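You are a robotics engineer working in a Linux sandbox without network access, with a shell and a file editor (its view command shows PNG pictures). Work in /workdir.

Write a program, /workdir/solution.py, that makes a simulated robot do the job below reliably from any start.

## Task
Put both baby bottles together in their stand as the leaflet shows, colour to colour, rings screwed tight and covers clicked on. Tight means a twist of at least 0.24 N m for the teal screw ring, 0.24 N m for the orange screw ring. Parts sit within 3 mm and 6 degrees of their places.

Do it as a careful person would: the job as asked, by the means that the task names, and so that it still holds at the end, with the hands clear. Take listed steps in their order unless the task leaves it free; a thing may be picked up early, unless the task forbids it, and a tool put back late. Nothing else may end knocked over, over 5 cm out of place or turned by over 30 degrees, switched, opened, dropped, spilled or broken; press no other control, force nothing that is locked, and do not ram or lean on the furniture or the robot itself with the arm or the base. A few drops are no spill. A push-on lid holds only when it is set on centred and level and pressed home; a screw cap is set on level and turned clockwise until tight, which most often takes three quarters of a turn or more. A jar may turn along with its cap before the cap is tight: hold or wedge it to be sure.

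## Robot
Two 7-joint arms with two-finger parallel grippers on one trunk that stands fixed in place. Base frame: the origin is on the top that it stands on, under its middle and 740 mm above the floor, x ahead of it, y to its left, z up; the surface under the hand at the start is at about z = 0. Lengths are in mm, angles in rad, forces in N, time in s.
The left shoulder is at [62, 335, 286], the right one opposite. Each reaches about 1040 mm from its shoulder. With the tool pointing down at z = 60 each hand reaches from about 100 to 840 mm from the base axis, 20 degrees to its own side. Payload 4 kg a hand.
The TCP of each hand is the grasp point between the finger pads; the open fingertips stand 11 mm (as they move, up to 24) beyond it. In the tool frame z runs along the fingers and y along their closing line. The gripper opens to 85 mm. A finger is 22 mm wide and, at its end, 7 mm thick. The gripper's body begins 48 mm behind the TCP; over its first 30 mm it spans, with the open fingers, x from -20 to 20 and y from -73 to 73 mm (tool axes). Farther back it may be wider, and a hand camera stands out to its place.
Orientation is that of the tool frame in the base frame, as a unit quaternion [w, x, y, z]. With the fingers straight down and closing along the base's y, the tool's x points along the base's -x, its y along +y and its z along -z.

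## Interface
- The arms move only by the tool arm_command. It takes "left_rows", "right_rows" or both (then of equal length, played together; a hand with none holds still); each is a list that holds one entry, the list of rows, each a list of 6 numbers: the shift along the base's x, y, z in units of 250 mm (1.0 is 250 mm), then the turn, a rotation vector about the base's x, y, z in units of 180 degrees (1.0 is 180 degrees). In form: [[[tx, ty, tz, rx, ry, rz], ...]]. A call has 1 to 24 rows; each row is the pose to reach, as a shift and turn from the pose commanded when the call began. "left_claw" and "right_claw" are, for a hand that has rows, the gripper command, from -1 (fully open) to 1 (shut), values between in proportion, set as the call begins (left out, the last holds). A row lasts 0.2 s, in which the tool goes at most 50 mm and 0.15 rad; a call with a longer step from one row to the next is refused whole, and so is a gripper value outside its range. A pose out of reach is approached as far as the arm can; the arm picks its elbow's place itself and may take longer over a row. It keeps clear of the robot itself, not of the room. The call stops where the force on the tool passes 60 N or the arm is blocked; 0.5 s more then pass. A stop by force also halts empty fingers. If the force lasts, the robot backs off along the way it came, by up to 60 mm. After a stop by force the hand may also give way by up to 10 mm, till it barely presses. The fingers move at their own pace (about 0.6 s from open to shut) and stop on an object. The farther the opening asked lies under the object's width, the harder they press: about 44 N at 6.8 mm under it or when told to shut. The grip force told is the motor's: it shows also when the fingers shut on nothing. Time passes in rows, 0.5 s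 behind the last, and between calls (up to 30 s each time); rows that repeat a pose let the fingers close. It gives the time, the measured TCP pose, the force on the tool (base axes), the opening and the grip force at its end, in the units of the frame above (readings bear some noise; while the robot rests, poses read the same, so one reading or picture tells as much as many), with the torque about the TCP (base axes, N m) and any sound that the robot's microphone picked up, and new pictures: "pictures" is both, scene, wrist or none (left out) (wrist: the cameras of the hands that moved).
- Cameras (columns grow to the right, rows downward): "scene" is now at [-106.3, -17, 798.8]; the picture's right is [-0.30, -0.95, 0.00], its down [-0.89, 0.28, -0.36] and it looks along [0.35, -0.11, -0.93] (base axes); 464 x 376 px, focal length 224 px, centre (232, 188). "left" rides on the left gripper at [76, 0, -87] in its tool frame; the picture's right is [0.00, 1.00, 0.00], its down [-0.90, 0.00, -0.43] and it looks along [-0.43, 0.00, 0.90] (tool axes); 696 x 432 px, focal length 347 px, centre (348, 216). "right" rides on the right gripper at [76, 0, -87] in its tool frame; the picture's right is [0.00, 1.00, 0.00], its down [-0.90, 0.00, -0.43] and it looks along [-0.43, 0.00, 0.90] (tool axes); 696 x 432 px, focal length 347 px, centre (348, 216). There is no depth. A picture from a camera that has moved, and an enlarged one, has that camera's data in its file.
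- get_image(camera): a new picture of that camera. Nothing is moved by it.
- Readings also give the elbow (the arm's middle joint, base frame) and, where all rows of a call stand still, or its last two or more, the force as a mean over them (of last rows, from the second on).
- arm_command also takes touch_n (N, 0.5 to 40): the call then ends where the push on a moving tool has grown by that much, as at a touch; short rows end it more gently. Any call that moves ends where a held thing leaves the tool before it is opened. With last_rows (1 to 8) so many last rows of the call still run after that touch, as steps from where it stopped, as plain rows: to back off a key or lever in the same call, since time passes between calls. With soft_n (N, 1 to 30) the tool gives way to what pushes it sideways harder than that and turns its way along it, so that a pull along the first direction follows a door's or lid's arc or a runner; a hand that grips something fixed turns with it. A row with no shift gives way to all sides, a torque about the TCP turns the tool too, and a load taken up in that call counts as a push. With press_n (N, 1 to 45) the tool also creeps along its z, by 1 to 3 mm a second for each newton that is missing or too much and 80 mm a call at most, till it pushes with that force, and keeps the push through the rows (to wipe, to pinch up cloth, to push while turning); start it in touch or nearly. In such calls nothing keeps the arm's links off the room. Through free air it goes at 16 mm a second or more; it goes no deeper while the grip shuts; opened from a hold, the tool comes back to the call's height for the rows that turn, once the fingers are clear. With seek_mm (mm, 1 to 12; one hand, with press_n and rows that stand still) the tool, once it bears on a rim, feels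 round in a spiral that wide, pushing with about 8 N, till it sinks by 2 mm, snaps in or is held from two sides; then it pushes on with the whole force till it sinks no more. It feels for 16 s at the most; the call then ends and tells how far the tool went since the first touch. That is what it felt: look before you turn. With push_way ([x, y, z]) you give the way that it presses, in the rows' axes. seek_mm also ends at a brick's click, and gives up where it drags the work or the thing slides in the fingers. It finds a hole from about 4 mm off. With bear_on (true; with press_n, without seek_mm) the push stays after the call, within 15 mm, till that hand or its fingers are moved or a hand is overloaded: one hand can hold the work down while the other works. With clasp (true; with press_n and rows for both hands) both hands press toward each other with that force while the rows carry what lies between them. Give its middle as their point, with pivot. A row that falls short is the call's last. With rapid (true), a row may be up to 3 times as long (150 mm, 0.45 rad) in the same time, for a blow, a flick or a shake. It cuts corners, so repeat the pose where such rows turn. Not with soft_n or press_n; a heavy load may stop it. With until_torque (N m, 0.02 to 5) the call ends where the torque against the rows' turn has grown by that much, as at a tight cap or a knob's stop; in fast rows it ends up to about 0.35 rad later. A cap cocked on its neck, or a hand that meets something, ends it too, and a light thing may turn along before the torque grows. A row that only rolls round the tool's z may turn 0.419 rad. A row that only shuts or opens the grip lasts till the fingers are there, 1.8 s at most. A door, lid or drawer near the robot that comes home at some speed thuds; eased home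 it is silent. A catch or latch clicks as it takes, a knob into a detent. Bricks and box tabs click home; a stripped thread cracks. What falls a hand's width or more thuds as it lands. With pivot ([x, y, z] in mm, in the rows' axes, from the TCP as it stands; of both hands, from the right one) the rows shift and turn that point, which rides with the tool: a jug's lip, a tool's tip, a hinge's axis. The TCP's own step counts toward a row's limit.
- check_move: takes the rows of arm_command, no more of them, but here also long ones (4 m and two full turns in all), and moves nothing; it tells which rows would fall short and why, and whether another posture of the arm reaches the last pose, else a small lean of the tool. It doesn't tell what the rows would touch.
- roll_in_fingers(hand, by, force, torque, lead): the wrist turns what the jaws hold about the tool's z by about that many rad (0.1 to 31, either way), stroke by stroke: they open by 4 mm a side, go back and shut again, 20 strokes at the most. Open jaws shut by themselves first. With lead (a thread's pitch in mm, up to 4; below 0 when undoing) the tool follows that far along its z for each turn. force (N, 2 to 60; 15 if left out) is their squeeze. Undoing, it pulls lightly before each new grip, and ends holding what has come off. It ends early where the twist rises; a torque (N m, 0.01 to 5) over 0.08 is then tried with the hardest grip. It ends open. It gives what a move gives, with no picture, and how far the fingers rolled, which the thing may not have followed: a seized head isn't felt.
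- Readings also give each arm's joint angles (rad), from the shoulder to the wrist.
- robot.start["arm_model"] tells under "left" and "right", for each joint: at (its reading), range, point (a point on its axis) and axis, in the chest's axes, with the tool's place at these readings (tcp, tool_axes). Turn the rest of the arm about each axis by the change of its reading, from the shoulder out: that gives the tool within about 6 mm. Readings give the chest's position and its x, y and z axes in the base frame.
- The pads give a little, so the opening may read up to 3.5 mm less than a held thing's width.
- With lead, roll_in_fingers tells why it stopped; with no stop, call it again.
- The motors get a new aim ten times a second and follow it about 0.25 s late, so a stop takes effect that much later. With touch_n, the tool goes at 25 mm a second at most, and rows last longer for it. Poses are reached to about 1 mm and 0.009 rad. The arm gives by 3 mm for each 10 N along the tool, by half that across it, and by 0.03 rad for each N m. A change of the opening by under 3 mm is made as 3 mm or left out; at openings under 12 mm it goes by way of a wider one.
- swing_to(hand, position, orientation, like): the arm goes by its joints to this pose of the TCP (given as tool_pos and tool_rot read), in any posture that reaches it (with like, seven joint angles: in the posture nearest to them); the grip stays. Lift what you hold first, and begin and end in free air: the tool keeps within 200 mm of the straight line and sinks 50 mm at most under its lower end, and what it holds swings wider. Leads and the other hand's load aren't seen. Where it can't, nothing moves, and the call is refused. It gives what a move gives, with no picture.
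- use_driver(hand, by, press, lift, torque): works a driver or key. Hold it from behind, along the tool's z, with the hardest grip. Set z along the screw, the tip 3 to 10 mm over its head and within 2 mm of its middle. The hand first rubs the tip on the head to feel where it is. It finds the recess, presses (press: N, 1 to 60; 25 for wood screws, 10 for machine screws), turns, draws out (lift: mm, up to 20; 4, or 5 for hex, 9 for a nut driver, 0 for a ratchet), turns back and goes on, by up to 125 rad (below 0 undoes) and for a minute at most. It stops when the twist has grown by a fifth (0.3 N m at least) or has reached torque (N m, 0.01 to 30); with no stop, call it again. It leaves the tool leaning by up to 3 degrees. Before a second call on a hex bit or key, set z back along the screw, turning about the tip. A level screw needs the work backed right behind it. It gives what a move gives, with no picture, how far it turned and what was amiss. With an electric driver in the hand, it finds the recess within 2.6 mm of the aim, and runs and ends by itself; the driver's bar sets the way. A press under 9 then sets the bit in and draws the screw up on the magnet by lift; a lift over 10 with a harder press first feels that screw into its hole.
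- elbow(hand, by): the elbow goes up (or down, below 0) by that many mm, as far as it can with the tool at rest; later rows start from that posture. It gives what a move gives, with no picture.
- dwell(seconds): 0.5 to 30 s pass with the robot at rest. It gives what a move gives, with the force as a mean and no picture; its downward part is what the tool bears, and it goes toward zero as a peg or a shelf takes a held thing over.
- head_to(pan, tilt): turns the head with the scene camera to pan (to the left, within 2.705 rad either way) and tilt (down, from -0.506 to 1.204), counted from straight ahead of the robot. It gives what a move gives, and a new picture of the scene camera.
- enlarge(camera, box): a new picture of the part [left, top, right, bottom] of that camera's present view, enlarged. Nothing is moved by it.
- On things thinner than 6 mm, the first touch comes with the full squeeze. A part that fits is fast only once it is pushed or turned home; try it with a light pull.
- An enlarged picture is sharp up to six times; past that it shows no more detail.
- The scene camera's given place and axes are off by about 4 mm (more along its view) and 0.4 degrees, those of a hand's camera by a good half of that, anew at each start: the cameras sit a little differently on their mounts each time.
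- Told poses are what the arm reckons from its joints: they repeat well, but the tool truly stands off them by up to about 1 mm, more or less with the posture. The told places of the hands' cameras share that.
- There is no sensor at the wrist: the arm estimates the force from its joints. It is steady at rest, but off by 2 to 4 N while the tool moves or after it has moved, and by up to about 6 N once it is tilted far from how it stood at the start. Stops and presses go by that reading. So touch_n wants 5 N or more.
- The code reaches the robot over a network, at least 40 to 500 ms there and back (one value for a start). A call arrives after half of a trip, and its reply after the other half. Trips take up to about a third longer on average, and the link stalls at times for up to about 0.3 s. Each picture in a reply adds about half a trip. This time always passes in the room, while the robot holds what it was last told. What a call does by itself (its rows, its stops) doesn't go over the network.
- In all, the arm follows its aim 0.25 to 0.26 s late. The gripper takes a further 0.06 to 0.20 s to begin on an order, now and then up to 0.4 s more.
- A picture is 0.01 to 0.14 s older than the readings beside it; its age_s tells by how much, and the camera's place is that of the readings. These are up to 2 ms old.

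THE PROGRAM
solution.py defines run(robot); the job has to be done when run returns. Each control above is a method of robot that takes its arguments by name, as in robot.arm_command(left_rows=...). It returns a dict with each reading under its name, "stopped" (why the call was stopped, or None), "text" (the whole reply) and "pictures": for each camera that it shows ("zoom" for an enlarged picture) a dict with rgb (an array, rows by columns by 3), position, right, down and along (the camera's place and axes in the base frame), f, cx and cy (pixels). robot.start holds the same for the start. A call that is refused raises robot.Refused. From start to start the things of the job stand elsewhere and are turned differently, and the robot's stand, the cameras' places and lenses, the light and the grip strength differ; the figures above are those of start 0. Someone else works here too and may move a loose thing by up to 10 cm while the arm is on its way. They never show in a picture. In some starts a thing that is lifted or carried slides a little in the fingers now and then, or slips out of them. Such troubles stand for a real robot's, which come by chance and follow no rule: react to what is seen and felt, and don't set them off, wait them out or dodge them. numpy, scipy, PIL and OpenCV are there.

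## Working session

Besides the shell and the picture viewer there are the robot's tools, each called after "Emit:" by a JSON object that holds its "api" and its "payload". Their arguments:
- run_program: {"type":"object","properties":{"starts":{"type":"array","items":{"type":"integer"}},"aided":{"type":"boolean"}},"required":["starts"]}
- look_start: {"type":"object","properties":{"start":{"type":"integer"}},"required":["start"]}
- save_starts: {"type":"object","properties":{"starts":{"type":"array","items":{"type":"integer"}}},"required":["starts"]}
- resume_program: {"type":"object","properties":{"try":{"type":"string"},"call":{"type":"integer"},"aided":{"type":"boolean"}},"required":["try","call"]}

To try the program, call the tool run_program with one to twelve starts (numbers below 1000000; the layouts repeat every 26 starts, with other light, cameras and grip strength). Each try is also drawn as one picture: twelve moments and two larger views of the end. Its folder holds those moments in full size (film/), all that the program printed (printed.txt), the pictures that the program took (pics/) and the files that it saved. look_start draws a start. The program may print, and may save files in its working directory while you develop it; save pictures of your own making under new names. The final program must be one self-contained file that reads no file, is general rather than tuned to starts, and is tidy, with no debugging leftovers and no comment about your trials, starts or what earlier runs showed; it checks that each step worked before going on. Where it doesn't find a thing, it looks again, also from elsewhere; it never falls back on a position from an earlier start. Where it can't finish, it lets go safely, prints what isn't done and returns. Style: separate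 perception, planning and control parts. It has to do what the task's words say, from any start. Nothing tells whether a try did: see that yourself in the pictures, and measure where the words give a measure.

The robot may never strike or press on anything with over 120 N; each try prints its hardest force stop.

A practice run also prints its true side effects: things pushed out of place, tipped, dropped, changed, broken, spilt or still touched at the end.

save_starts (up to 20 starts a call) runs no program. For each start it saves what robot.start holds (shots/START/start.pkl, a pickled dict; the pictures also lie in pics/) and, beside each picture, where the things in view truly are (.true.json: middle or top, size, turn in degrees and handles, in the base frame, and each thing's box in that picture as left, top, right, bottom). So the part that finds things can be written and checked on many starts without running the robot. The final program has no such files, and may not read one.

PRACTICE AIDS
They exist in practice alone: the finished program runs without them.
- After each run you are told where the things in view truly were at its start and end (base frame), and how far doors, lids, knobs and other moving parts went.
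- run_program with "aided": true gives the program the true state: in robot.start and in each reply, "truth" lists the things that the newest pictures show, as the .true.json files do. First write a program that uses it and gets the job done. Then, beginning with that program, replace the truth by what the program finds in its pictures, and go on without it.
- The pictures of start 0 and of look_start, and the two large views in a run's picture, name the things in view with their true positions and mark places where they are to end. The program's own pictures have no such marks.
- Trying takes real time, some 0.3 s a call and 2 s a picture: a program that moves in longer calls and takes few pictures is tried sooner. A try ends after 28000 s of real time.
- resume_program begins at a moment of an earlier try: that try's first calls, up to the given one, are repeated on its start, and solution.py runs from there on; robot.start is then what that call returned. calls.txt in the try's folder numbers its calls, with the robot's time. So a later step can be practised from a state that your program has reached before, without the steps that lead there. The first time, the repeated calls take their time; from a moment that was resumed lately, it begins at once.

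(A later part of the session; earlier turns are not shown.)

```bash
cd /workdir; cat runs/020_start10/printed.txt | cut -c1-260 | head -60; echo; cat runs/017_start10/printed.txt | cut -c1-220 | head -80; sed -n 1,200p runs/017_start10/solution.py | tail -50
```

```text
  [44] mounted teal bottle [586.0, -63.0, 61.0] 0 104.0 [104.0]
46 s: the bottle of the teal bottle is in place
  [54] NEW {'name': 'tube holder', 'centre': [960.0, -25.0, 33.0], 'size': [60.0, 60.0, 66.0], 'yaw': -90.0, 'tilt': 0, 'foot_top_z': [0.0, 66.0]}
  [80] mounted orange bottle [681.0, -56.0, 61.0] 0 -52.0 [-52.0]
82 s: the bottle of the orange bottle is in place
  [104] inhand vent [-1.3 -0.6  2.3] 2 0
  [119] mounted vent [586.0, -63.0, 75.0] 0 27.0 [104.0]
121 s: the vent of the teal bottle is in place
  [159] mounted vent [682.0, -56.0, 75.0] 0 38.0 [-51.0]
160 s: the vent of the orange bottle is in place
178 s: the None slipped out of the right hand
196 s: the None slipped out of the right hand
  [229] mounted teat [587.0, -63.0, 134.0] 0 75.0 [104.0]
230 s: the teat of the teal bottle is in place
257 s: the teat slipped out of the right hand
291 s: the None slipped out of the right hand
309 s: the None slipped out of the right hand
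  [341] mounted teat [681.0, -56.0, 134.0] 0 0.0 [-51.0]
343 s: the teat of the orange bottle is in place
  [368] mounted teal ring [587.0, -63.0, 116.0] 0 -96.0 [104.0]
  [397] stroke [(np.float64(2.6), np.float64(135.2)), (np.float64(5.2), np.float64(131.7))] 135.52797402824925
  [423] stroke [(np.float64(2.6), np.float64(135.2)), (np.float64(5.2), np.float64(131.7)), (np.float64(7.75), np.float64(129.9)), (np.float64(10.3), np.float64(128.5))] 135.52797402824925
  [449] stroke [(np.float64(2.6), np.float64(135.2)), (np.float64(5.2), np.float64(131.7)), (np.float64(7.75), np.float64(129.9)), (np.float64(10.3), np.float64(128.5)), (np.float64(12.9), np.float64(128.3)), (np.float64(15.5), np.float64(128.3))] 135.52797402
  [484] tighten 0.7000000000000001 stopped in row 3 (right hand): the torque grew by the amount asked; the commanded pose is now the measured one [ 1.6  -1.7  -1.    0.13  0.23  0.16] -0.16668 [-0.41 -0.19 -0.07]
  [496] tighten 0.0 stopped in row 3 (right hand): the torque grew by the amount asked; the commanded pose is now the measured one [ 0.6  -0.1  -1.6   0.1  -0.34  0.09] -0.08955000000000007 [-0.18 -0.06 -0.48]
  [505] tighten 0.0 stopped in row 3 (right hand): the torque grew by the amount asked; the commanded pose is now the measured one [-0.4  -0.5  -0.4   0.68  0.38  0.4 ] -0.40209 [-0.5   0.28 -0.37]
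  [515] tighten 0.0 stopped in row 3 (right hand): the torque grew by the amount asked; the commanded pose is now the measured one [-0.5  -1.4  -1.3   0.16 -0.13  0.11] -0.11573000000000011 [-0.28 -0.02 -0.11]
  [525] tighten 0.0 stopped in row 2 (right hand): the torque grew by the amount asked; the commanded pose is now the measured one [-2.5   1.4   0.2  -0.31 -0.28 -0.25] 0.24998000000000006 [0.13 0.09 0.15]
  [535] tighten 0.0 stopped in row 3 (right hand): the torque grew by the amount asked; the commanded pose is now the measured one [-5.8   3.2  -0.2  -0.83 -0.21 -0.56] 0.5599999999999999 [0.11 0.02 0.24]
543 s: swing_to was refused: it found no way there; nothing moved
547 s: the right hand fell short by 6 mm
  [584] stroke [(np.float64(2.6), np.float64(130.4)), (np.float64(5.2), np.float64(128.6))] 130.52797402824925
  [610] stroke [(np.float64(2.6), np.float64(130.4)), (np.float64(5.2), np.float64(128.6)), (np.float64(7.800000000000001), np.float64(128.3)), (np.float64(10.4), np.float64(128.2))] 130.52797402824925
  [643] tighten 0.8 stopped in row 3 (right hand): the torque grew by the amount asked; the commanded pose is now the measured one [ 0.6  -2.4   1.   -0.27  0.21 -0.09] 0.0789600000000001 [-0.02 -0.12  0.02]
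  [654] tighten 0.0 stopped in row 3 (right hand): the torque grew by the amount asked; the commanded pose is now the measured one [ 1.1   2.3   0.8  -0.05  0.04 -0.06] 0.07482999999999995 [-0.22  0.05  0.08]
  [665] tighten 0.0 stopped in row 4 (right hand): the torque grew by the amount asked; the commanded pose is now the measured one [-2.4   3.7   1.5  -0.32 -0.04 -0.61] 0.6432900000000001 [-0.27 -0.11  0.2 ]
  [685] mounted teal ring [588.0, -66.0, 111.0] 0 -146.0 [-141.0]
The teal ring took a twist of 0.64 N m.
685 s: the ring of the teal bottle is in place
  [712] inhand orange ring [-1.7  0.   1.7] 4 0
  [718] mounted orange ring [684.0, -57.0, 116.0] 0 11.0 [-51.0]
  [752] stroke [(np.float64(2.6), np.float64(136.6)), (np.float64(5.2), np.float64(131.5))] 135.52797402824925
  [778] stroke [(np.float64(2.6), np.float64(136.6)), (np.float64(5.2), np.float64(131.5)), (np.float64(7.800000000000001), np.float64(129.9)), (np.float64(10.4), np.float64(128.3))] 135.52797402824925
  [805] stroke [(np.float64(2.6), np.float64(136.6)), (np.float64(5.2), np.float64(131.5)), (np.float64(7.800000000000001), np.float64(129.9)), (np.float64(10.4), np.float64(128.3)), (np.float64(13.0), np.float64(128.5)), (np.float64(15.6), np.float64(128.5))]
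806 s: the other hand cannot reach the bottle
  [842] stroke [(np.float64(2.6), np.float64(130.7)), (np.float64(5.2), np.float64(128.3))] 130.52797402824925
  [868] stroke [(np.float64(2.6), np.float64(130.7)), (np.float64(5.2), np.float64(128.3)), (np.float64(7.800000000000001), np.float64(128.7)), (np.float64(10.4), np.float64(128.7))] 130.52797402824925
869 s: the other hand cannot reach the bottle
  [904] stroke [(np.float64(2.6), np.float64(131.6)), (np.float64(5.2), np.float64(128.5))] 130.52797402824925
  [932] stroke [(np.float64(2.6), np.float64(131.6)), (np.float64(5.2), np.float64(128.5)), (np.float64(7.800000000000001), np.float64(128.7)), (np.float64(10.4), np.float64(128.5))] 130.52797402824925
932 s: the other hand cannot reach the bottle
  [938] STAND MOVED {'name': 'bottle stand', 'centre': [639.0, -57.0, 17.0], 'size': [180.0, 84.0, 34.0], 'yaw': 0.0, 'tilt': 0, 'foot_top_z': [0.0, 34.0]}
  [967] stroke [(np.float64(2.6), np.float64(130.7)), (np.float64(5.2), np.float64(128.5))] 130.52797402824925
  [994] stroke [(np.float64(2.6), np.float64(130.7)), (np.float64(5.2), np.float64(128.5)), (np.float64(7.800000000000001), np.float64(128.4)), (np.float64(10.4), np.float64(128.3))] 130.52797402824925
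995 s: the other hand cannot reach the bottle
  [1031] stroke [(np.float64(2.6), np.float64(130.8)), (np.float64(5.2), np.float64(128.9))] 130.52797402824925
  [1057] stroke [(np.float64(2.6), np.float64(130.8)), (np.float64(5.2), np.float64(128.9)), (np.float64(7.800000000000001), np.float64(128.8)), (np.float64(10.4), np.float64(128.5))] 130.52797402824925
1058 s: the other hand cannot reach the bottle
  [1064] STAND MOVED {'name': 'bottle stand', 'centre': [642.0, -53.0, 17.0], 'size': [180.0, 84.0, 34.0], 'yaw': -6.0, 'tilt': 0, 'foot_top_z': [0.0, 34.0]}
  [1093] stroke [(np.float64(2.6), np.float64(131.0)), (np.float64(5.2), np.float64(128.5))] 130.52797402824925

hold -0.40 122.2 [-1.2, 1.0, -0.7] Tr [-0.22, -0.19, -0.15] Tl [0.2, 0.23, 0.32] rel -130.0 [68.0]  []
turn -3.00 118.8 [-0.1, -0.7, 14.4] Tr [-0.36, 0.04, 0.09] Tl [0.17, 0.04, 0.28] rel 84.0 [68.0]  []
turn -3.10 118.7 [-0.4, -2.2, 15.3] Tr [-0.27, 0.06, 0.06] Tl [0.19, 0.13, 0.28] rel 79.0 [68.0]  []
turn 3.09 118.6 [-0.5, -1.8, 14.9] Tr [-0.6, 0.0, 0.2] Tl [0.19, 0.16, 0.22] rel 73.0 [68.0]  []
turn 2.98 118.5 [-1.0, -1.4, 14.7] Tr [-0.55, 0.08, -0.03] Tl [0.23, 0.17, 0.32] rel 67.0 [68.0]  []
turn 2.88 118.4 [-1.7, -0.4, 15.2] Tr [-0.68, -0.08, -0.01] Tl [0.24, 0.19, 0.32] rel 61.0 [68.0]  []
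turn 2.78 118.4 [-1.2, -0.7, 14.7] Tr [-0.83, -0.06, -0.09] Tl [0.28, 0.15, 0.34] rel 56.0 [68.0]  []
turn 2.68 118.3 [-1.4, -1.8, 13.5] Tr [-0.3, -0.05, 0.08] Tl [0.23, 0.18, 0.3] rel 50.0 [68.0]  []
turn 2.58 118.3 [-1.9, -1.4, 16.0] Tr [-0.37, 0.16, 0.07] Tl [0.21, 0.22, 0.3] rel 44.0 [68.0]  []
turn 2.49 118.0 [-0.7, -1.7, 14.5] Tr [-0.36, 0.03, 0.43] Tl [0.2, 0.22, 0.19] rel 39.0 [68.0]  []
turn 2.39 117.5 [-0.8, -2.0, 16.4] Tr [-0.35, 0.1, 0.27] Tl [0.15, 0.21, 0.1] rel 35.0 [68.0]  []
turn 2.30 116.7 [-0.5, -2.5, 13.5] Tr [-0.13, 0.16, 0.49] Tl [0.22, 0.13, -0.11] rel 32.0 [67.0]  []
turn 2.20 115.6 [-0.3, -3.5, 13.3] Tr [0.15, 0.05, 0.58] Tl [0.2, 0.26, -0.22] rel 29.0 [67.0]  []
turn 2.09 113.7 [-1.2, -1.7, 8.6] Tr [-0.15, -0.15, 0.4] Tl [0.29, 0.51, -0.11] rel 28.0 [67.0]  []
turn 2.00 112.1 [-0.4, -2.1, 10.5] Tr [-0.35, -0.09, 0.4] Tl [0.1, 0.06, -0.24] rel 28.0 [67.0]  []
turn 1.89 111.8 [-1.9, -3.2, 11.0] Tr [-0.13, 0.07, 0.43] Tl [0.06, 0.23, -0.07] rel 27.0 [67.0]  []
turn 1.80 111.8 [-2.1, -5.1, 13.0] Tr [-0.37, 0.09, 0.77] Tl [0.11, 0.44, -0.36] rel 27.0 [67.0]  []
turn 1.71 111.6 [-3.5, -5.8, 14.5] Tr [-0.28, 0.19, 0.72] Tl [0.13, 0.13, -0.62] rel 26.0 [65.0]  []
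turn 1.60 111.4 [-3.7, -4.3, 12.5] Tr [-0.17, -0.05, 0.67] Tl [0.11, 0.27, -0.49] rel 25.0 [64.0]  []
turn 1.50 111.5 [-4.7, -3.6, 12.5] Tr [-0.16, -0.06, 0.45] Tl [0.17, 0.32, -0.22] rel 25.0 [64.0]  []
turn 1.56 111.5 [-2.2, -0.2, 7.9] Tr [-0.35, 0.02, -0.52] Tl [0.29, 0.01, 0.83] rel 25.0 [66.0]  []
turn 1.67 111.6 [-1.4, 0.7, 6.5] Tr [-0.05, -0.06, -0.38] Tl [0.29, 0.0, 0.83] rel 26.0 [65.0]  []
turn 1.77 111.6 [-1.6, 1.8, 3.6] Tr [0.1, -0.18, -0.42] Tl [0.4, 0.22, 0.86] rel 25.0 [66.0]  []
turn 1.87 111.7 [-1.6, 2.0, 3.0] Tr [0.07, -0.08, -0.45] Tl [0.23, 0.12, 0.6] rel 26.0 [71.0]  []
turn 1.95 111.7 [-1.8, 3.4, 2.2] Tr [-0.32, 0.01, -0.85] Tl [0.35, 0.1, 1.1] rel 26.0 [73.0]  []
turn 2.06 111.5 [-0.6, 2.2, 3.2] Tr [-0.2, -0.09, -0.87] Tl [0.37, 0.16, 1.08] rel 26.0 [76.0]  []
turn 2.16 111.4 [0.1, 1.5, 2.7] Tr [-0.33, -0.04, -0.46] Tl [0.35, 0.14, 0.98] rel 27.0 [75.0]  []
turn 2.27 111.6 [-1.6, 1.7, 2.8] Tr [-0.27, -0.03, -0.27] Tl [0.32, 0.13, 0.65] rel 26.0 [75.0]  []
turn 2.36 111.6 [-2.6, 2.5, 2.6] Tr [-0.15, -0.28, -0.8] Tl [0.41, 0.23, 0.96] rel 26.0 [76.0]  []
turn 2.46 111.6 [-3.9, 3.0, 3.9] Tr [-0.41, -0.25, -0.82] Tl [0.36, 0.4, 0.96] rel 26.0 [76.0]  []
turn 2.56 111.5 [-2.5, 1.1, 4.5] Tr [-0.23, -0.11, -0.71] Tl [0.21, 0.14, 0.74] rel 27.0 [75.0]  []
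turn 2.67 111.5 [0.3, 1.1, 2.7] Tr [-0.43, -0.23, -0.41] Tl [0.29, 0.27, 0.39] rel 27.0 [75.0]  []
turn 2.76 111.7 [0.0, 1.5, 3.7] Tr [-0.28, -0.17, -0.69] Tl [0.32, 0.03, 0.93] rel 27.0 [76.0]  []
turn 2.85 111.9 [2.3, 1.3, 3.0] Tr [-0.33, -0.03, -0.78] Tl [0.26, -0.07, 1.02] rel 27.0 [76.0]  []
turn 2.96 111.5 [0.5, 2.8, 2.2] Tr [-0.38, -0.19, -0.51] Tl [0.27, 0.18, 0.73] rel 28.0 [75.0]  []
turn 3.07 111.4 [-0.9, 1.3, 4.8] Tr [-0.26, -0.04, -0.32] Tl [0.27, 0.36, 0.49] rel 28.0 [75.0]  []
turn -3.12 111.8 [2.0, 2.8, 3.4] Tr [-0.3, -0.17, -0.74] Tl [0.32, -0.01, 0.9] rel 27.0 [76.0]  []
turn -3.03 111.7 [-0.7, 2.6, 2.8] Tr [-0.05, -0.06, -0.84] Tl [0.23, 0.19, 0.93] rel 28.0 [76.0]  []
turn -2.91 111.5 [-1.5, 1.6, 3.7] Tr [-0.24, -0.16, -0.68] Tl [0.11, 0.05, 0.84] rel 29.0 [75.0]  []
turn -2.81 111.3 [-2.3, 1.2, 4.3] Tr [-0.25, -0.2, -0.32] Tl [0.19, 0.01, 0.92] rel 28.0 [75.0]  []
open -2.81 111.1 [-1.0, -0.1, 1.1] Tr [-0.16, -0.21, 0.2] Tl [0.17, 0.32, 0.24] rel 28.0 [75.0]  []
        return index[keep], q[keep]
    def room(self, q):
        return np.minimum(q - self.low, self.high - q).min(axis=-1)
CAM=np.array([76,0,-87.]); CA=np.array([[0,1,0],[-0.9017,0,-0.4323],[-0.4323,0,0.9017]]).T
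def campose(pos,target,up):
    pos=np.array(pos,float)
    a=np.array(target,float)-pos; a/=np.linalg.norm(a)
    r=np.cross(a,up); r/=np.linalg.norm(r); d=np.cross(a,r)
    R=np.c_[r,d,a]@CA.T
    R=Rot.from_matrix(R).as_matrix()
    return np.array(pos)-R@CAM,R
class BB(B):
    def swing(b,h,p,R,**kw):
        robot=b.r; t=b.last['clock']
        A=ArmModel(robot.start['arm_model'][h],[0,0,285.8]) if 'arm_model' in robot.start else MODELS[h]
        _,q=A.postures(p,R,**kw); q0=np.array(b.last[h+'_joint angles']); q=q[np.argmin(np.abs(q-q0).sum(1))]
        b.last=robot.swing_to(hand=h,position=list(map(float,p)),orientation=R2q(R),like=list(map(float,q))); b.cmd[h]=(np.array(p,float),R)
        print('swing %.1fs'%(b.last['clock']-t),b.last['stopped'],q0,q.round(2),b.last[h+'_joint angles'])
    def zoom(b,c,P,half):
        robot=b.r
        if c=='scene': pic=robot.start['pictures']['scene'] if 'scene' in robot.start['pictures'] else robot.get_image(camera=c)['pictures'][c]; asp=1.234
        else:
            p,R=b.meas(c); A=R@CA; pic=dict(position=p+R@CAM,right=A[:,0],down=A[:,1],along=A[:,2],f=347,cx=348,cy=216); asp=1.6
        v=np.array(P)-pic['position']; z=v@pic['along']
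        u=pic['cx']+pic['f']*(v@pic['right'])/z; w=pic['cy']+pic['f']*(v@pic['down'])/z
        h=half*pic['f']/z
        return robot.enlarge(camera=c,box=[max(0,int(u-h*asp)),max(0,int(w-h)),min(int(2*pic['cx']),int(u+h*asp)),min(int(2*pic['cy']),int(w+h))])
    def show(b,h,tag):
        r=b.last; print(tag,'t',r['clock'],'p',r[h+'_tool_pos'],'w',r[h+'_width'],'g',r[h+'_grip_force'],'F',r[h+'_ft_force'],'T',r[h+'_torque'],{k:v for k,v in r.items() if not k.startswith(('left','right','chest','head','truth','pictures','text','clock','stopped','the left','hardest','stops so'))})
def tip(w): return 24.3-57.15*(1-np.sqrt(1-(w/114.3-0.1)**2))
def cl(w): return float(1-w/42.5)
def find(b,name,near):
    T=[t for t in b.last['truth'] if t['name']==name]
    return min(T,key=lambda t:np.hypot(*(np.array(t['centre'][:2])-near))) if T else None
ARM0={'left': {'at': [0.28711, 0.38642, -0.38537, 1.38265, 0.14416, 1.39993, 2.47086], 'range': [[-3.05433, 3.05433], [-2.19911, 2.19911], [-3.05433, 3.05433], [0.03491, 2.53073], [-3.05433, 3.05433], [-2.04204, 2.04204], [-3.05433, 3.05433]], 'point': [[60.0, 330.0, -128.3], [61.5, 335.2, 0.0], [139.4, 318.8, 194.9], [211.6, 291.3, 390.7], [368.7, 158.6, 356.2], [450.3, 93.5, 338.2], [450.3, 93.4, 170.7]], 'axis': [[0.0, 0.0, -1.0], [0.2831, 0.9591, 0.0], [0.3615, -0.1067, 0.9262], [0.5962, 0.7902, -0.1417], [0.7718, -0.6128, -0.1699], [0.6218, 0.7832, -0.0001], [0.0001, -0.0002, -1.0]], 'slides': [False, False, False, False, False, False, False], 'tcp': [450.3, 93.3, 28.7], 'tool_axes': [[-1.0, 0.0003, -0.0001], [0.0003, 1.0, -0.0002], [0.0001, -0.0002, -1.0]]}, 'right': {'at': [0.28519, 0.52622, 0.90617, 1.46992, -0.41748, 1.34705, -2.49425], 'range': [[-3.05433, 3.05433], [-2.19911, 2.19911], [-3.05433, 3.05433], [0.03491, 2.53073], [-3.05433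, 3.05433], [-2.04204, 2.04204], [-3.05433, 3.05433]], 'point': [[60.0, -330.0, -128.3], [61.5, -335.2, 0.0], [164.7, -311.6, 182.0], [269.1, -276.8, 361.4], [434.4, -394.4, 312.8], [516.9, -456.5, 289.4], [517.1, -456.5, 121.9]], 'axis': [[0.0, 0.0, 1.0], [-0.2813, 0.9596, 0.0], [-0.4819, -0.1413, -0.8648], [0.4797, 0.7833, -0.3953], [-0.7781, 0.588, 0.221], [0.6029, 0.7978, 0.0002], [-0.0008, 0.0004, 1.0]], 'slides': [False, False, False, False, False, False, False], 'tcp': [517.3, -456.5, -20.1], 'tool_axes': [[-1.0, -0.0002, -0.0008], [-0.0002, 1.0, -0.0004], [0.0008, -0.0004, -1.0]]}}
MODELS={h:ArmModel(ARM0[h],[0,0,285.8]) for h in ARM0}
def run(robot):
    b=BB(robot); h='right'
    def rep(tag):
        b.cmd[h]=b.meas(h); R=b.cmd[h][1]; r=b.last; T={t['name'][:9]:t for t in b.last.get('truth',[])}
        rel=(T['teal scre']['yaw']-T['teal star']['yaw']+180)%360-180 if 'teal scre' in T and 'teal star' in T else None
        print(tag,'%.2f'%np.arctan2(-R[1,0],-R[0,0]),r['right_tool_pos'][2],r['right_ft_force'],'Tr',r['right_torque'],'Tl',r['left_torque'],'rel',rel,[T[k]['yaw'] for k in('teal star',) if k in T],(r['stopped'] or '')[:90],[l for l in r['text'].split('\n') if not l.startswith(('left','right','chest','head','clock','hardest','stops so'))])
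    def turn(a,n,dz=0,**k):
        rows=[[0,0,dz*(i+1)/n/250,0,0,-a*(i+1)/n/np.pi] for i in range(n)]
        b.last=robot.arm_command(right_rows=[rows],pictures='wrist',**k); rep('turn')
    b.go('left',claw=1,hold=4); rep('hold')
    turn(2.6,18,press_n=15)
    for i in range(18): turn(0.1,1,press_n=15)
    for i in range(20): turn(-0.1,1,press_n=3)
    b.go(h,claw=cl(64),hold=3); rep('open')
```

```bash
cd /workdir; grep -n "until_torque" runs/020_start1/calls.txt | head -3 | cut -c1-600; awk 'NR>=255 && NR<=300' runs/020_start1/calls.txt | cut -c1-200
```

```text
255 469.5 s arm_command
256 470.8 s arm_command
257 475.8 s arm_command
258 477.4 s arm_command
259 479.9 s arm_command
260 482.1 s arm_command
261 483.6 s swing_to
262 484.0 s get_image
263 487.2 s arm_command
264 490.8 s arm_command
265 494.3 s arm_command
266 495.6 s arm_command
267 497.6 s arm_command
268 499.1 s arm_command
269 501.1 s arm_command
270 505.8 s arm_command
271 510.5 s arm_command
272 512.7 s arm_command
273 514.0 s arm_command
274 518.8 s arm_command
275 523.5 s arm_command
276 524.9 s arm_command
277 527.6 s arm_command
278 529.1 s arm_command
279 531.0 s arm_command
280 535.8 s arm_command
281 540.5 s arm_command
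282 543.8 s arm_command
283 545.1 s arm_command
284 546.5 s arm_command
285 551.7 s arm_command
286 553.2 s arm_command
287 555.8 s swing_to
288 558.5 s swing_to
289 560.4 s arm_command
290 564.1 s arm_command
291 565.5 s arm_command
292 567.4 s arm_command
293 568.9 s arm_command
294 570.3 s arm_command
295 572.0 s arm_command
296 573.6 s arm_command
297 575.5 s arm_command
298 578.0 s arm_command
299 579.8 s arm_command
300 581.1 s arm_command
```

```bash
cd /workdir; cp solution.py dev/sol_aided_020.py; cat > solution.py <<'EOF'
import numpy as np
def run(robot):
    def rep(tag,r):
        print(tag,r['clock'],r['left_tool_pos'],r['left_tool_rot'],'Fl',r['left_ft_force'],'Tl',r['left_torque'],'Fr',r['right_ft_force'],'Tr',r['right_torque'],(r['stopped'] or '')[:50],{k:v for k,v in r.items() if 'mean' in k or k=='heard'})
    rep('start',robot.start)
    for i in range(5): rep('dwell.5',robot.dwell(seconds=0.5))
    for i in range(4): r=robot.dwell(seconds=2); rep('dwell2',r)
    print(r['text'])
    z=[[0]*6]*5
    for i in range(4): r=robot.arm_command(right_rows=[z]); rep('still',r)
    print(r['text'])
    for i in range(8):
        r=robot.arm_command(left_rows=[[[0,0,0,0,0,-0.06/np.pi]]*1],press_n=20); rep('turn',r)
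        rep('  dwell',robot.dwell(seconds=1.0))
        rep('  dwell',robot.dwell(seconds=1.0))
EOF
grep -n "" runs/020_start10/calls.txt | sed -n 88,112p
```

```text
88:88 112.3 s arm_command
89:89 112.4 s get_image
90:90 113.5 s arm_command
91:91 114.5 s arm_command
92:92 116.5 s arm_command
93:93 117.9 s arm_command
94:94 119.3 s arm_command
95:95 119.4 s get_image
96:96 121.1 s arm_command
97:97 123.6 s arm_command
98:98 125.4 s swing_to
99:99 127.6 s swing_to
100:100 127.7 s get_image
101:101 129.0 s arm_command
102:102 129.1 s get_image
103:103 131.6 s arm_command
104:104 132.6 s arm_command
105:105 133.6 s arm_command
106:106 135.0 s arm_command
107:107 136.2 s arm_command
108:108 139.0 s arm_command
109:109 139.1 s get_image
110:110 141.9 s swing_to
111:111 144.1 s swing_to
112:112 144.2 s get_image
```

Emit:
{"api": "resume_program", "payload": {"try": "020_start1", "call": 297, "aided": true}}

```text
start 1: the program ran to its end; ended at 641 s after 37 calls; force stops 0; side effects: fb bottle teal is still touched; fb ring teal is still touched; picture: runs/021_start1/film.png
truly, at the start (base frame, mm): bottle stand middle [537.0, -3.0, 17.0], turned 51.0 degrees; teal star bottle middle [532.0, -211.0, 53.0], turned -102.0 degrees; vent tube middle [237.0, 113.0, 12.0], turned 14.0 degrees; bottle teat middle [347.0, -46.0, 18.0], turned 168.0 degrees; orange star bottle middle [824.0, -226.0, 53.0], turned -143.0 degrees; vent tube middle [670.0, -67.0, 12.0], turned 178.0 degrees; bottle teat middle [675.0, 95.0, 18.0], turned 153.0 degrees; teal screw ring middle [361.0, -146.0, 10.0], turned 141.0 degrees; teal bottle cover middle [355.0, 115.0, 24.0], turned 84.0 degrees; orange screw ring middle [771.0, -58.0, 10.0], turned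 -177.0 degrees; orange bottle cover middle [657.0, -254.0, 24.0], turned 56.0 degrees; bottle leaflet middle [533.0, 291.0, 133.0], turned 0.0 degrees; tube holder middle [240.0, -25.0, 33.0], turned -90.0 degrees
truly, at the end (base frame, mm): bottle stand middle [542.0, -7.0, 17.0], turned 46.0 degrees; teal star bottle middle [509.0, -42.0, 60.0], turned 32.0 degrees; vent tube middle [574.0, 26.0, 75.0], turned 77.0 degrees; bottle teat middle [574.0, 26.0, 134.0], turned -167.0 degrees; orange star bottle middle [574.0, 27.0, 61.0], turned -103.0 degrees; vent tube middle [508.0, -43.0, 73.0], turned -125.0 degrees; bottle teat middle [509.0, -43.0, 132.0], turned -116.0 degrees; teal screw ring middle [509.0, -42.0, 110.0], turned 100.0 degrees; teal bottle cover middle [355.0, 115.0, 24.0], turned 84.0 degrees; orange bottle cover middle [657.0, -254.0, 24.0], turned 56.0 degrees; tube holder middle [240.0, -25.0, 33.0], turned -90.0 degrees; bottle leaflet middle [533.0, 291.0, 133.0], turned 0.0 degrees
.3, -45.2, 129.1] [-0.001, -0.626, 0.78, -0.005] Fl [-4.4, -0.4, 18.8] Tl [0.07, 0.13, 0.66] Fr [2.1, 1.4, 3.9] Tr [-0.6, -0.24, -0.98]  {}
  dwell 624.2 [508.4, -45.1, 129.0] [-0.001, -0.624, 0.782, -0.005] Fl [-3.7, -0.5, 19.2] Tl [0.24, 0.25, 0.51] Fr [2.4, 2.3, 3.5] Tr [-0.51, -0.22, -0.95]  {'left_mean force': [-3.77, -0.62, 18.43], 'right_mean force': [2.28, 2.0, 3.74]}
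  dwell 626.1 [508.3, -45.1, 129.1] [-0.001, -0.623, 0.782, -0.005] Fl [-3.7, -1.3, 17.2] Tl [0.16, 0.08, 0.44] Fr [2.4, 1.0, 3.1] Tr [-0.49, -0.19, -0.76]  {'left_mean force': [-3.9, -0.76, 18.13], 'right_mean force': [2.41, 1.51, 3.33]}
turn 627.2 [508.1, -45.2, 129.0] [0.0, -0.602, 0.798, -0.006] Fl [-4.5, -0.2, 20.7] Tl [0.01, -0.03, 0.68] Fr [0.7, 2.4, 3.3] Tr [-0.59, -0.17, -1.01]  {}
  dwell 629.2 [508.2, -45.1, 129.0] [0.0, -0.6, 0.8, -0.006] Fl [-3.9, 0.6, 22.7] Tl [-0.02, 0.34, 0.45] Fr [2.4, 2.3, 2.1] Tr [-0.34, -0.26, -0.74]  {'left_mean force': [-4.23, -0.53, 22.27], 'right_mean force': [1.68, 1.64, 2.73]}
  dwell 631.1 [508.2, -45.1, 128.9] [0.0, -0.598, 0.801, -0.005] Fl [-4.7, 1.1, 22.6] Tl [-0.01, 0.25, 0.36] Fr [3.7, 2.6, 3.5] Tr [-0.42, -0.23, -0.56]  {'left_mean force': [-4.06, 0.3, 20.54], 'right_mean force': [3.1, 2.19, 2.61]}
turn 632.3 [508.0, -45.1, 129.2] [0.001, -0.575, 0.818, -0.006] Fl [-3.8, -0.2, 17.3] Tl [-0.23, 0.38, 0.57] Fr [2.3, 2.5, 2.6] Tr [-0.5, -0.28, -0.67]  {}
  dwell 634.2 [507.9, -45.0, 128.9] [0.002, -0.572, 0.82, -0.005] Fl [-3.8, 1.9, 20.5] Tl [-0.24, 0.37, 0.41] Fr [3.0, 1.3, 3.8] Tr [-0.42, -0.19, -0.59]  {'left_mean force': [-3.19, 0.96, 18.63], 'right_mean force': [1.94, 0.97, 3.18]}
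  dwell 636.1 [507.9, -44.9, 129.0] [0.002, -0.571, 0.821, -0.005] Fl [-4.4, 0.4, 21.8] Tl [-0.04, 0.34, 0.29] Fr [3.7, 1.7, 3.8] Tr [-0.49, -0.17, -0.48]  {'left_mean force': [-3.73, 0.71, 19.72], 'right_mean force': [2.8, 0.98, 3.55]}
turn 637.3 [507.5, -44.8, 128.7] [0.0, -0.551, 0.834, -0.005] Fl [-3.0, 1.4, 18.9] Tl [-0.25, 0.38, 0.47] Fr [2.1, 0.6, 2.7] Tr [-0.34, -0.28, -0.69]  {}
  dwell 639.2 [507.5, -44.7, 128.8] [0.001, -0.548, 0.836, -0.005] Fl [-4.6, 2.2, 19.6] Tl [-0.18, 0.21, 0.33] Fr [2.9, 1.3, 1.8] Tr [-0.22, -0.15, -0.56]  {'left_mean force': [-4.22, 2.04, 18.91], 'right_mean force': [2.79, 1.03, 2.15]}
  dwell 641.1 [507.4, -44.7, 128.6] [0.001, -0.548, 0.837, -0.005] Fl [-5.8, 1.1, 21.0] Tl [-0.02, 0.08, 0.22] Fr [3.4, 1.6, 2.6] Tr [-0.25, -0.16, -0.42]  {'left_mean force': [-4.38, 1.53, 19.49], 'right_mean force': [3.33, 1.27, 2.41]}
```

```bash
cd /workdir; cut -c1-260 runs/021_start1/printed.txt
```

```text
start 574.4 [507.8, -42.2, 128.9] [0.001, 0.728, -0.686, 0.006] Fl [-1.9, 3.1, 17.6] Tl [0.0, 0.43, -0.11] Fr [3.3, -0.4, 2.4] Tr [-0.4, -0.06, -0.17]  {'left_mean force': [-2.82, 3.22, 16.13], 'right_mean force': [3.12, 0.16, 2.43]}
dwell.5 575.9 [507.9, -42.2, 129.0] [0.001, 0.728, -0.686, 0.006] Fl [-1.4, 1.7, 19.0] Tl [0.33, 0.66, -0.03] Fr [4.1, 0.2, 3.0] Tr [-0.56, -0.24, -0.08]  {'left_mean force': [-1.57, 2.45, 18.31], 'right_mean force': [3.99, -0.53, 2.82]}
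dwell.5 577.3 [508.0, -42.3, 128.9] [0.001, 0.728, -0.686, 0.006] Fl [-2.1, 3.0, 21.3] Tl [0.27, 0.58, -0.03] Fr [4.0, -0.1, 3.9] Tr [-0.6, -0.09, -0.01]  {'left_mean force': [-1.6, 1.93, 19.87], 'right_mean force': [3.77, -0.52, 3.76]}
dwell.5 578.8 [508.0, -42.4, 129.0] [0.001, 0.728, -0.686, 0.006] Fl [-1.4, 1.3, 18.7] Tl [0.33, 0.48, -0.06] Fr [4.1, -1.2, 4.0] Tr [-0.78, -0.17, 0.08]  {'left_mean force': [-1.6, 1.91, 20.28], 'right_mean force': [4.0, -0.33, 3.98]}
dwell.5 580.2 [508.1, -42.4, 128.9] [0.001, 0.728, -0.686, 0.006] Fl [-3.3, 2.9, 21.5] Tl [0.27, 0.31, -0.02] Fr [3.3, -0.6, 3.5] Tr [-0.81, -0.02, 0.01]  {'left_mean force': [-3.04, 2.61, 20.51], 'right_mean force': [3.51, -0.4, 3.58]}
dwell.5 581.6 [508.2, -42.5, 128.9] [0.001, 0.728, -0.686, 0.006] Fl [-3.2, 4.9, 21.8] Tl [0.0, 0.38, -0.05] Fr [3.2, -0.4, 3.3] Tr [-0.68, -0.11, -0.08]  {'left_mean force': [-2.77, 4.45, 20.68], 'right_mean force': [3.26, -0.3, 3.6]}
dwell2 584.6 [508.2, -42.6, 128.8] [0.001, 0.728, -0.686, 0.006] Fl [-3.0, 1.6, 21.2] Tl [0.19, 0.33, -0.04] Fr [2.5, -0.1, 2.7] Tr [-0.7, -0.29, -0.17]  {'left_mean force': [-2.99, 2.32, 21.04], 'right_mean force': [2.82, -0.47, 3.13]}
dwell2 587.5 [508.4, -42.6, 128.7] [0.001, 0.728, -0.686, 0.006] Fl [-3.5, 2.5, 18.8] Tl [-0.08, 0.11, 0.09] Fr [2.1, 0.5, 2.7] Tr [-0.59, -0.54, -0.3]  {'left_mean force': [-3.74, 2.74, 21.57], 'right_mean force': [2.19, -0.06, 2.69]}
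dwell2 590.4 [508.4, -42.7, 128.7] [0.001, 0.728, -0.686, 0.006] Fl [-3.9, 2.6, 20.1] Tl [-0.05, 0.15, 0.11] Fr [2.4, -0.7, 2.9] Tr [-0.66, -0.42, -0.29]  {'left_mean force': [-4.47, 3.41, 20.9], 'right_mean force': [2.6, -0.25, 2.82]}
dwell2 593.4 [508.4, -42.7, 128.7] [0.001, 0.728, -0.686, 0.006] Fl [-3.2, 3.4, 20.4] Tl [-0.08, 0.19, 0.1] Fr [3.1, -1.2, 3.0] Tr [-0.81, -0.47, -0.18]  {'left_mean force': [-4.22, 3.99, 20.69], 'right_mean force': [2.94, -0.58, 2.64]}
clock: 593.4
left_tool_pos: [508.4, -42.7, 128.7]
left_tool_rot: [0.001, 0.728, -0.686, 0.006]
left_ft_force: [-3.2, 3.4, 20.4]
left_mean force: [-4.22, 3.99, 20.69]
left_torque: [-0.08, 0.19, 0.1]
left_width: 48.0
left_grip_force: 29.0
left_joint angles: [0.569, 0.81, -0.239, 1.244, 0.192, 1.096, 0.689]
left_elbow: [318.9, 170.9, 577.1]
right_tool_pos: [509.8, -49.9, 66.0]
right_tool_rot: [-0.521, 0.459, 0.596, 0.405]
right_ft_force: [3.1, -1.2, 3.0]
right_mean force: [2.94, -0.58, 2.64]
right_torque: [-0.81, -0.47, -0.18]
right_width: 51.3
right_grip_force: 18.3
right_joint angles: [-0.281, 1.372, -0.431, 1.428, -0.929, 1.264, 2.613]
right_elbow: [454.1, -450.0, 371.9]
chest position: [-0.1, 0.0, 285.6]
chest axes: [[1.0, 0.0, 0.0003], [0.0, 1.0, 0.0], [-0.0003, 0.0, 1.0]]
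head pan, tilt: [-0.084, 0.892]
still 595.3 [508.4, -42.7, 128.6] [0.001, 0.728, -0.686, 0.006] Fl [-4.3, 3.6, 20.3] Tl [-0.04, 0.08, 0.08] Fr [3.6, -1.2, 2.4] Tr [-0.69, -0.37, -0.08]  {'left_mean force': [-4.17, 4.15, 20.23], 'right_mean force': [3.3, -1.24, 2.48]}
still 597.2 [508.4, -42.7, 128.6] [0.001, 0.728, -0.686, 0.006] Fl [-4.7, 4.7, 19.5] Tl [-0.3, -0.05, 0.21] Fr [3.4, -1.7, 2.3] Tr [-0.41, -0.22, -0.22]  {'left_mean force': [-4.66, 4.33, 19.73], 'right_mean force': [3.42, -1.26, 2.36]}
still 599.2 [508.4, -42.7, 128.6] [0.001, 0.728, -0.686, 0.006] Fl [-3.7, 4.1, 20.0] Tl [-0.12, 0.23, 0.18] Fr [3.1, -1.0, 3.0] Tr [-0.7, -0.45, -0.29]  {'left_mean force': [-4.08, 3.83, 19.11], 'right_mean force': [3.03, -1.24, 2.44]}
still 601.1 [508.5, -42.7, 128.8] [0.001, 0.728, -0.686, 0.006] Fl [-2.9, 3.6, 18.3] Tl [-0.22, 0.38, 0.1] Fr [3.7, -1.7, 2.6] Tr [-0.37, -0.3, -0.16]  {'left_mean force': [-3.51, 3.7, 19.46], 'right_mean force': [3.74, -1.52, 2.84]}
clock: 601.1
left_tool_pos: [508.5, -42.7, 128.8]
left_tool_rot: [0.001, 0.728, -0.686, 0.006]
left_ft_force: [-2.9, 3.6, 18.3]
left_mean force: [-3.51, 3.7, 19.46]
left_torque: [-0.22, 0.38, 0.1]
left_width: 48.0
left_grip_force: 29.9
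left_joint angles: [0.569, 0.81, -0.239, 1.243, 0.192, 1.098, 0.689]
left_elbow: [318.9, 170.9, 577.1]
right_tool_pos: [509.9, -50.0, 66.1]
right_tool_rot: [-0.521, 0.458, 0.596, 0.404]
right_ft_force: [3.7, -1.7, 2.6]
right_mean force: [3.74, -1.52, 2.84]
right_torque: [-0.37, -0.3, -0.16]
right_width: 51.3
right_grip_force: 18.3
right_joint angles: [-0.281, 1.372, -0.431, 1.428, -0.929, 1.264, 2.613]
right_elbow: [454.1, -450.0, 371.9]
right joints allow a turn about the tool's z of: [5.76, -1.745]
chest position: [-0.1, 0.0, 285.6]
chest axes: [[1.0, 0.0, 0.0003], [0.0, 1.0, 0.0], [-0.0003, 0.0, 1.0]]
head pan, tilt: [-0.084, 0.892]
turn 602.2 [508.9, -43.1, 128.5] [0.0, 0.711, -0.703, 0.006] Fl [-3.8, 2.4, 21.3] Tl [-0.05, 0.28, 0.48] Fr [2.2, 0.7, 2.6] Tr [-0.64, -0.32, -0.59]  {}
  dwell 604.1 [508.9, -43.2, 128.4] [0.0, 0.711, -0.703, 0.006] Fl [-4.1, 2.8, 21.8] Tl [-0.09, 0.28, 0.32] Fr [3.1, 0.4, 2.7] Tr [-0.69, -0.24, -0.32]  {'left_mean force': [-3.7, 2.33, 21.85], 'right_mean force': [2.92, 0.28, 2.58]}
  dwell 606.1 [508.9, -43.1, 128.4] [0.0, 0.711, -0.703, 0.006] Fl [-4.9, 3.1, 22.9] Tl [-0.12, 0.08, 0.51] Fr [3.0, 0.6, 2.4] Tr [-0.59, -0.07, -0.5]  {'left_mean force': [-3.99, 2.7, 21.66], 'right_mean force': [3.3, 0.52, 2.57]}
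turn 607.2 [509.1, -44.1, 128.5] [0.0, -0.69, 0.724, -0.004] Fl [-3.1, 1.0, 19.7] Tl [-0.09, -0.05, 0.51] Fr [3.4, 1.5, 2.5] Tr [-0.69, -0.28, -0.54]  {}
  dwell 609.2 [508.9, -44.0, 128.6] [0.0, -0.69, 0.724, -0.004] Fl [-4.1, 0.3, 19.6] Tl [0.05, -0.19, 0.36] Fr [3.0, 1.0, 2.3] Tr [-0.78, -0.24, -0.37]  {'left_mean force': [-3.7, 0.44, 19.03], 'right_mean force': [2.75, 1.22, 2.27]}
  dwell 611.1 [508.8, -43.9, 128.6] [0.0, -0.69, 0.724, -0.004] Fl [-3.8, -0.1, 17.7] Tl [-0.06, -0.19, 0.38] Fr [3.1, 1.1, 2.6] Tr [-0.82, -0.35, -0.36]  {'left_mean force': [-3.99, 1.28, 18.63], 'right_mean force': [3.04, 1.35, 2.52]}
turn 612.2 [508.6, -44.6, 128.8] [0.0, -0.667, 0.745, -0.006] Fl [-1.8, -1.1, 18.0] Tl [-0.19, 0.08, 0.37] Fr [2.3, 1.7, 1.3] Tr [-0.55, -0.33, -0.61]  {}
  dwell 614.2 [508.4, -44.5, 128.8] [0.0, -0.667, 0.745, -0.006] Fl [-2.5, -0.7, 19.1] Tl [-0.09, 0.02, 0.43] Fr [1.4, 1.8, 1.5] Tr [-0.47, -0.15, -0.71]  {'left_mean force': [-1.84, -1.24, 18.14], 'right_mean force': [1.85, 1.88, 1.41]}
  dwell 616.1 [508.3, -44.4, 128.8] [0.0, -0.667, 0.745, -0.006] Fl [-2.0, 0.2, 17.3] Tl [-0.39, 0.16, 0.27] Fr [3.0, 2.2, 2.4] Tr [-0.55, -0.42, -0.37]  {'left_mean force': [-2.65, -0.03, 17.76], 'right_mean force': [2.16, 1.87, 2.08]}
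turn 617.2 [508.1, -45.2, 128.9] [0.001, -0.647, 0.762, -0.006] Fl [-4.0, -0.4, 20.4] Tl [-0.05, 0.53, 0.72] Fr [2.9, 2.1, 2.3] Tr [-0.46, -0.28, -0.71]  {}
  dwell 619.2 [508.2, -45.2, 129.0] [0.001, -0.646, 0.764, -0.006] Fl [-3.1, 1.1, 20.6] Tl [-0.27, 0.28, 0.38] Fr [3.4, 1.3, 2.6] Tr [-0.68, -0.17, -0.37]  {'left_mean force': [-3.93, 0.45, 19.95], 'right_mean force': [2.75, 2.62, 2.45]}
  dwell 621.1 [508.2, -45.2, 128.9] [0.001, -0.645, 0.764, -0.006] Fl [-3.6, -0.4, 20.3] Tl [0.01, 0.14, 0.6] Fr [2.1, 1.4, 3.2] Tr [-0.6, 0.01, -0.93]  {'left_mean force': [-3.07, -0.06, 20.36], 'right_mean force': [3.05, 2.11, 2.31]}
turn 622.2 [508.3, -45.2, 129.1] [-0.001, -0.626, 0.78, -0.005] Fl [-4.4, -0.4, 18.8] Tl [0.07, 0.13, 0.66] Fr [2.1, 1.4, 3.9] Tr [-0.6, -0.24, -0.98]  {}
  dwell 624.2 [508.4, -45.1, 129.0] [-0.001, -0.624, 0.782, -0.005] Fl [-3.7, -0.5, 19.2] Tl [0.24, 0.25, 0.51] Fr [2.4, 2.3, 3.5] Tr [-0.51, -0.22, -0.95]  {'left_mean force': [-3.77, -0.62, 18.43], 'right_mean force': [2.28, 2.0, 3.74]}
  dwell 626.1 [508.3, -45.1, 129.1] [-0.001, -0.623, 0.782, -0.005] Fl [-3.7, -1.3, 17.2] Tl [0.16, 0.08, 0.44] Fr [2.4, 1.0, 3.1] Tr [-0.49, -0.19, -0.76]  {'left_mean force': [-3.9, -0.76, 18.13], 'right_mean force': [2.41, 1.51, 3.33]}
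turn 627.2 [508.1, -45.2, 129.0] [0.0, -0.602, 0.798, -0.006] Fl [-4.5, -0.2, 20.7] Tl [0.01, -0.03, 0.68] Fr [0.7, 2.4, 3.3] Tr [-0.59, -0.17, -1.01]  {}
  dwell 629.2 [508.2, -45.1, 129.0] [0.0, -0.6, 0.8, -0.006] Fl [-3.9, 0.6, 22.7] Tl [-0.02, 0.34, 0.45] Fr [2.4, 2.3, 2.1] Tr [-0.34, -0.26, -0.74]  {'left_mean force': [-4.23, -0.53, 22.27], 'right_mean force': [1.68, 1.64, 2.73]}
  dwell 631.1 [508.2, -45.1, 128.9] [0.0, -0.598, 0.801, -0.005] Fl [-4.7, 1.1, 22.6] Tl [-0.01, 0.25, 0.36] Fr [3.7, 2.6, 3.5] Tr [-0.42, -0.23, -0.56]  {'left_mean force': [-4.06, 0.3, 20.54], 'right_mean force': [3.1, 2.19, 2.61]}
turn 632.3 [508.0, -45.1, 129.2] [0.001, -0.575, 0.818, -0.006] Fl [-3.8, -0.2, 17.3] Tl [-0.23, 0.38, 0.57] Fr [2.3, 2.5, 2.6] Tr [-0.5, -0.28, -0.67]  {}
  dwell 634.2 [507.9, -45.0, 128.9] [0.002, -0.572, 0.82, -0.005] Fl [-3.8, 1.9, 20.5] Tl [-0.24, 0.37, 0.41] Fr [3.0, 1.3, 3.8] Tr [-0.42, -0.19, -0.59]  {'left_mean force': [-3.19, 0.96, 18.63], 'right_mean force': [1.94, 0.97, 3.18]}
  dwell 636.1 [507.9, -44.9, 129.0] [0.002, -0.571, 0.821, -0.005] Fl [-4.4, 0.4, 21.8] Tl [-0.04, 0.34, 0.29] Fr [3.7, 1.7, 3.8] Tr [-0.49, -0.17, -0.48]  {'left_mean force': [-3.73, 0.71, 19.72], 'right_mean force': [2.8, 0.98, 3.55]}
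turn 637.3 [507.5, -44.8, 128.7] [0.0, -0.551, 0.834, -0.005] Fl [-3.0, 1.4, 18.9] Tl [-0.25, 0.38, 0.47] Fr [2.1, 0.6, 2.7] Tr [-0.34, -0.28, -0.69]  {}
  dwell 639.2 [507.5, -44.7, 128.8] [0.001, -0.548, 0.836, -0.005] Fl [-4.6, 2.2, 19.6] Tl [-0.18, 0.21, 0.33] Fr [2.9, 1.3, 1.8] Tr [-0.22, -0.15, -0.56]  {'left_mean force': [-4.22, 2.04, 18.91], 'right_mean force': [2.79, 1.03, 2.15]}
  dwell 641.1 [507.4, -44.7, 128.6] [0.001, -0.548, 0.837, -0.005] Fl [-5.8, 1.1, 21.0] Tl [-0.02, 0.08, 0.22] Fr [3.4, 1.6, 2.6] Tr [-0.25, -0.16, -0.42]  {'left_mean force': [-4.38, 1.53, 19.49], 'right_mean force': [3.33, 1.27, 2.41]}
```

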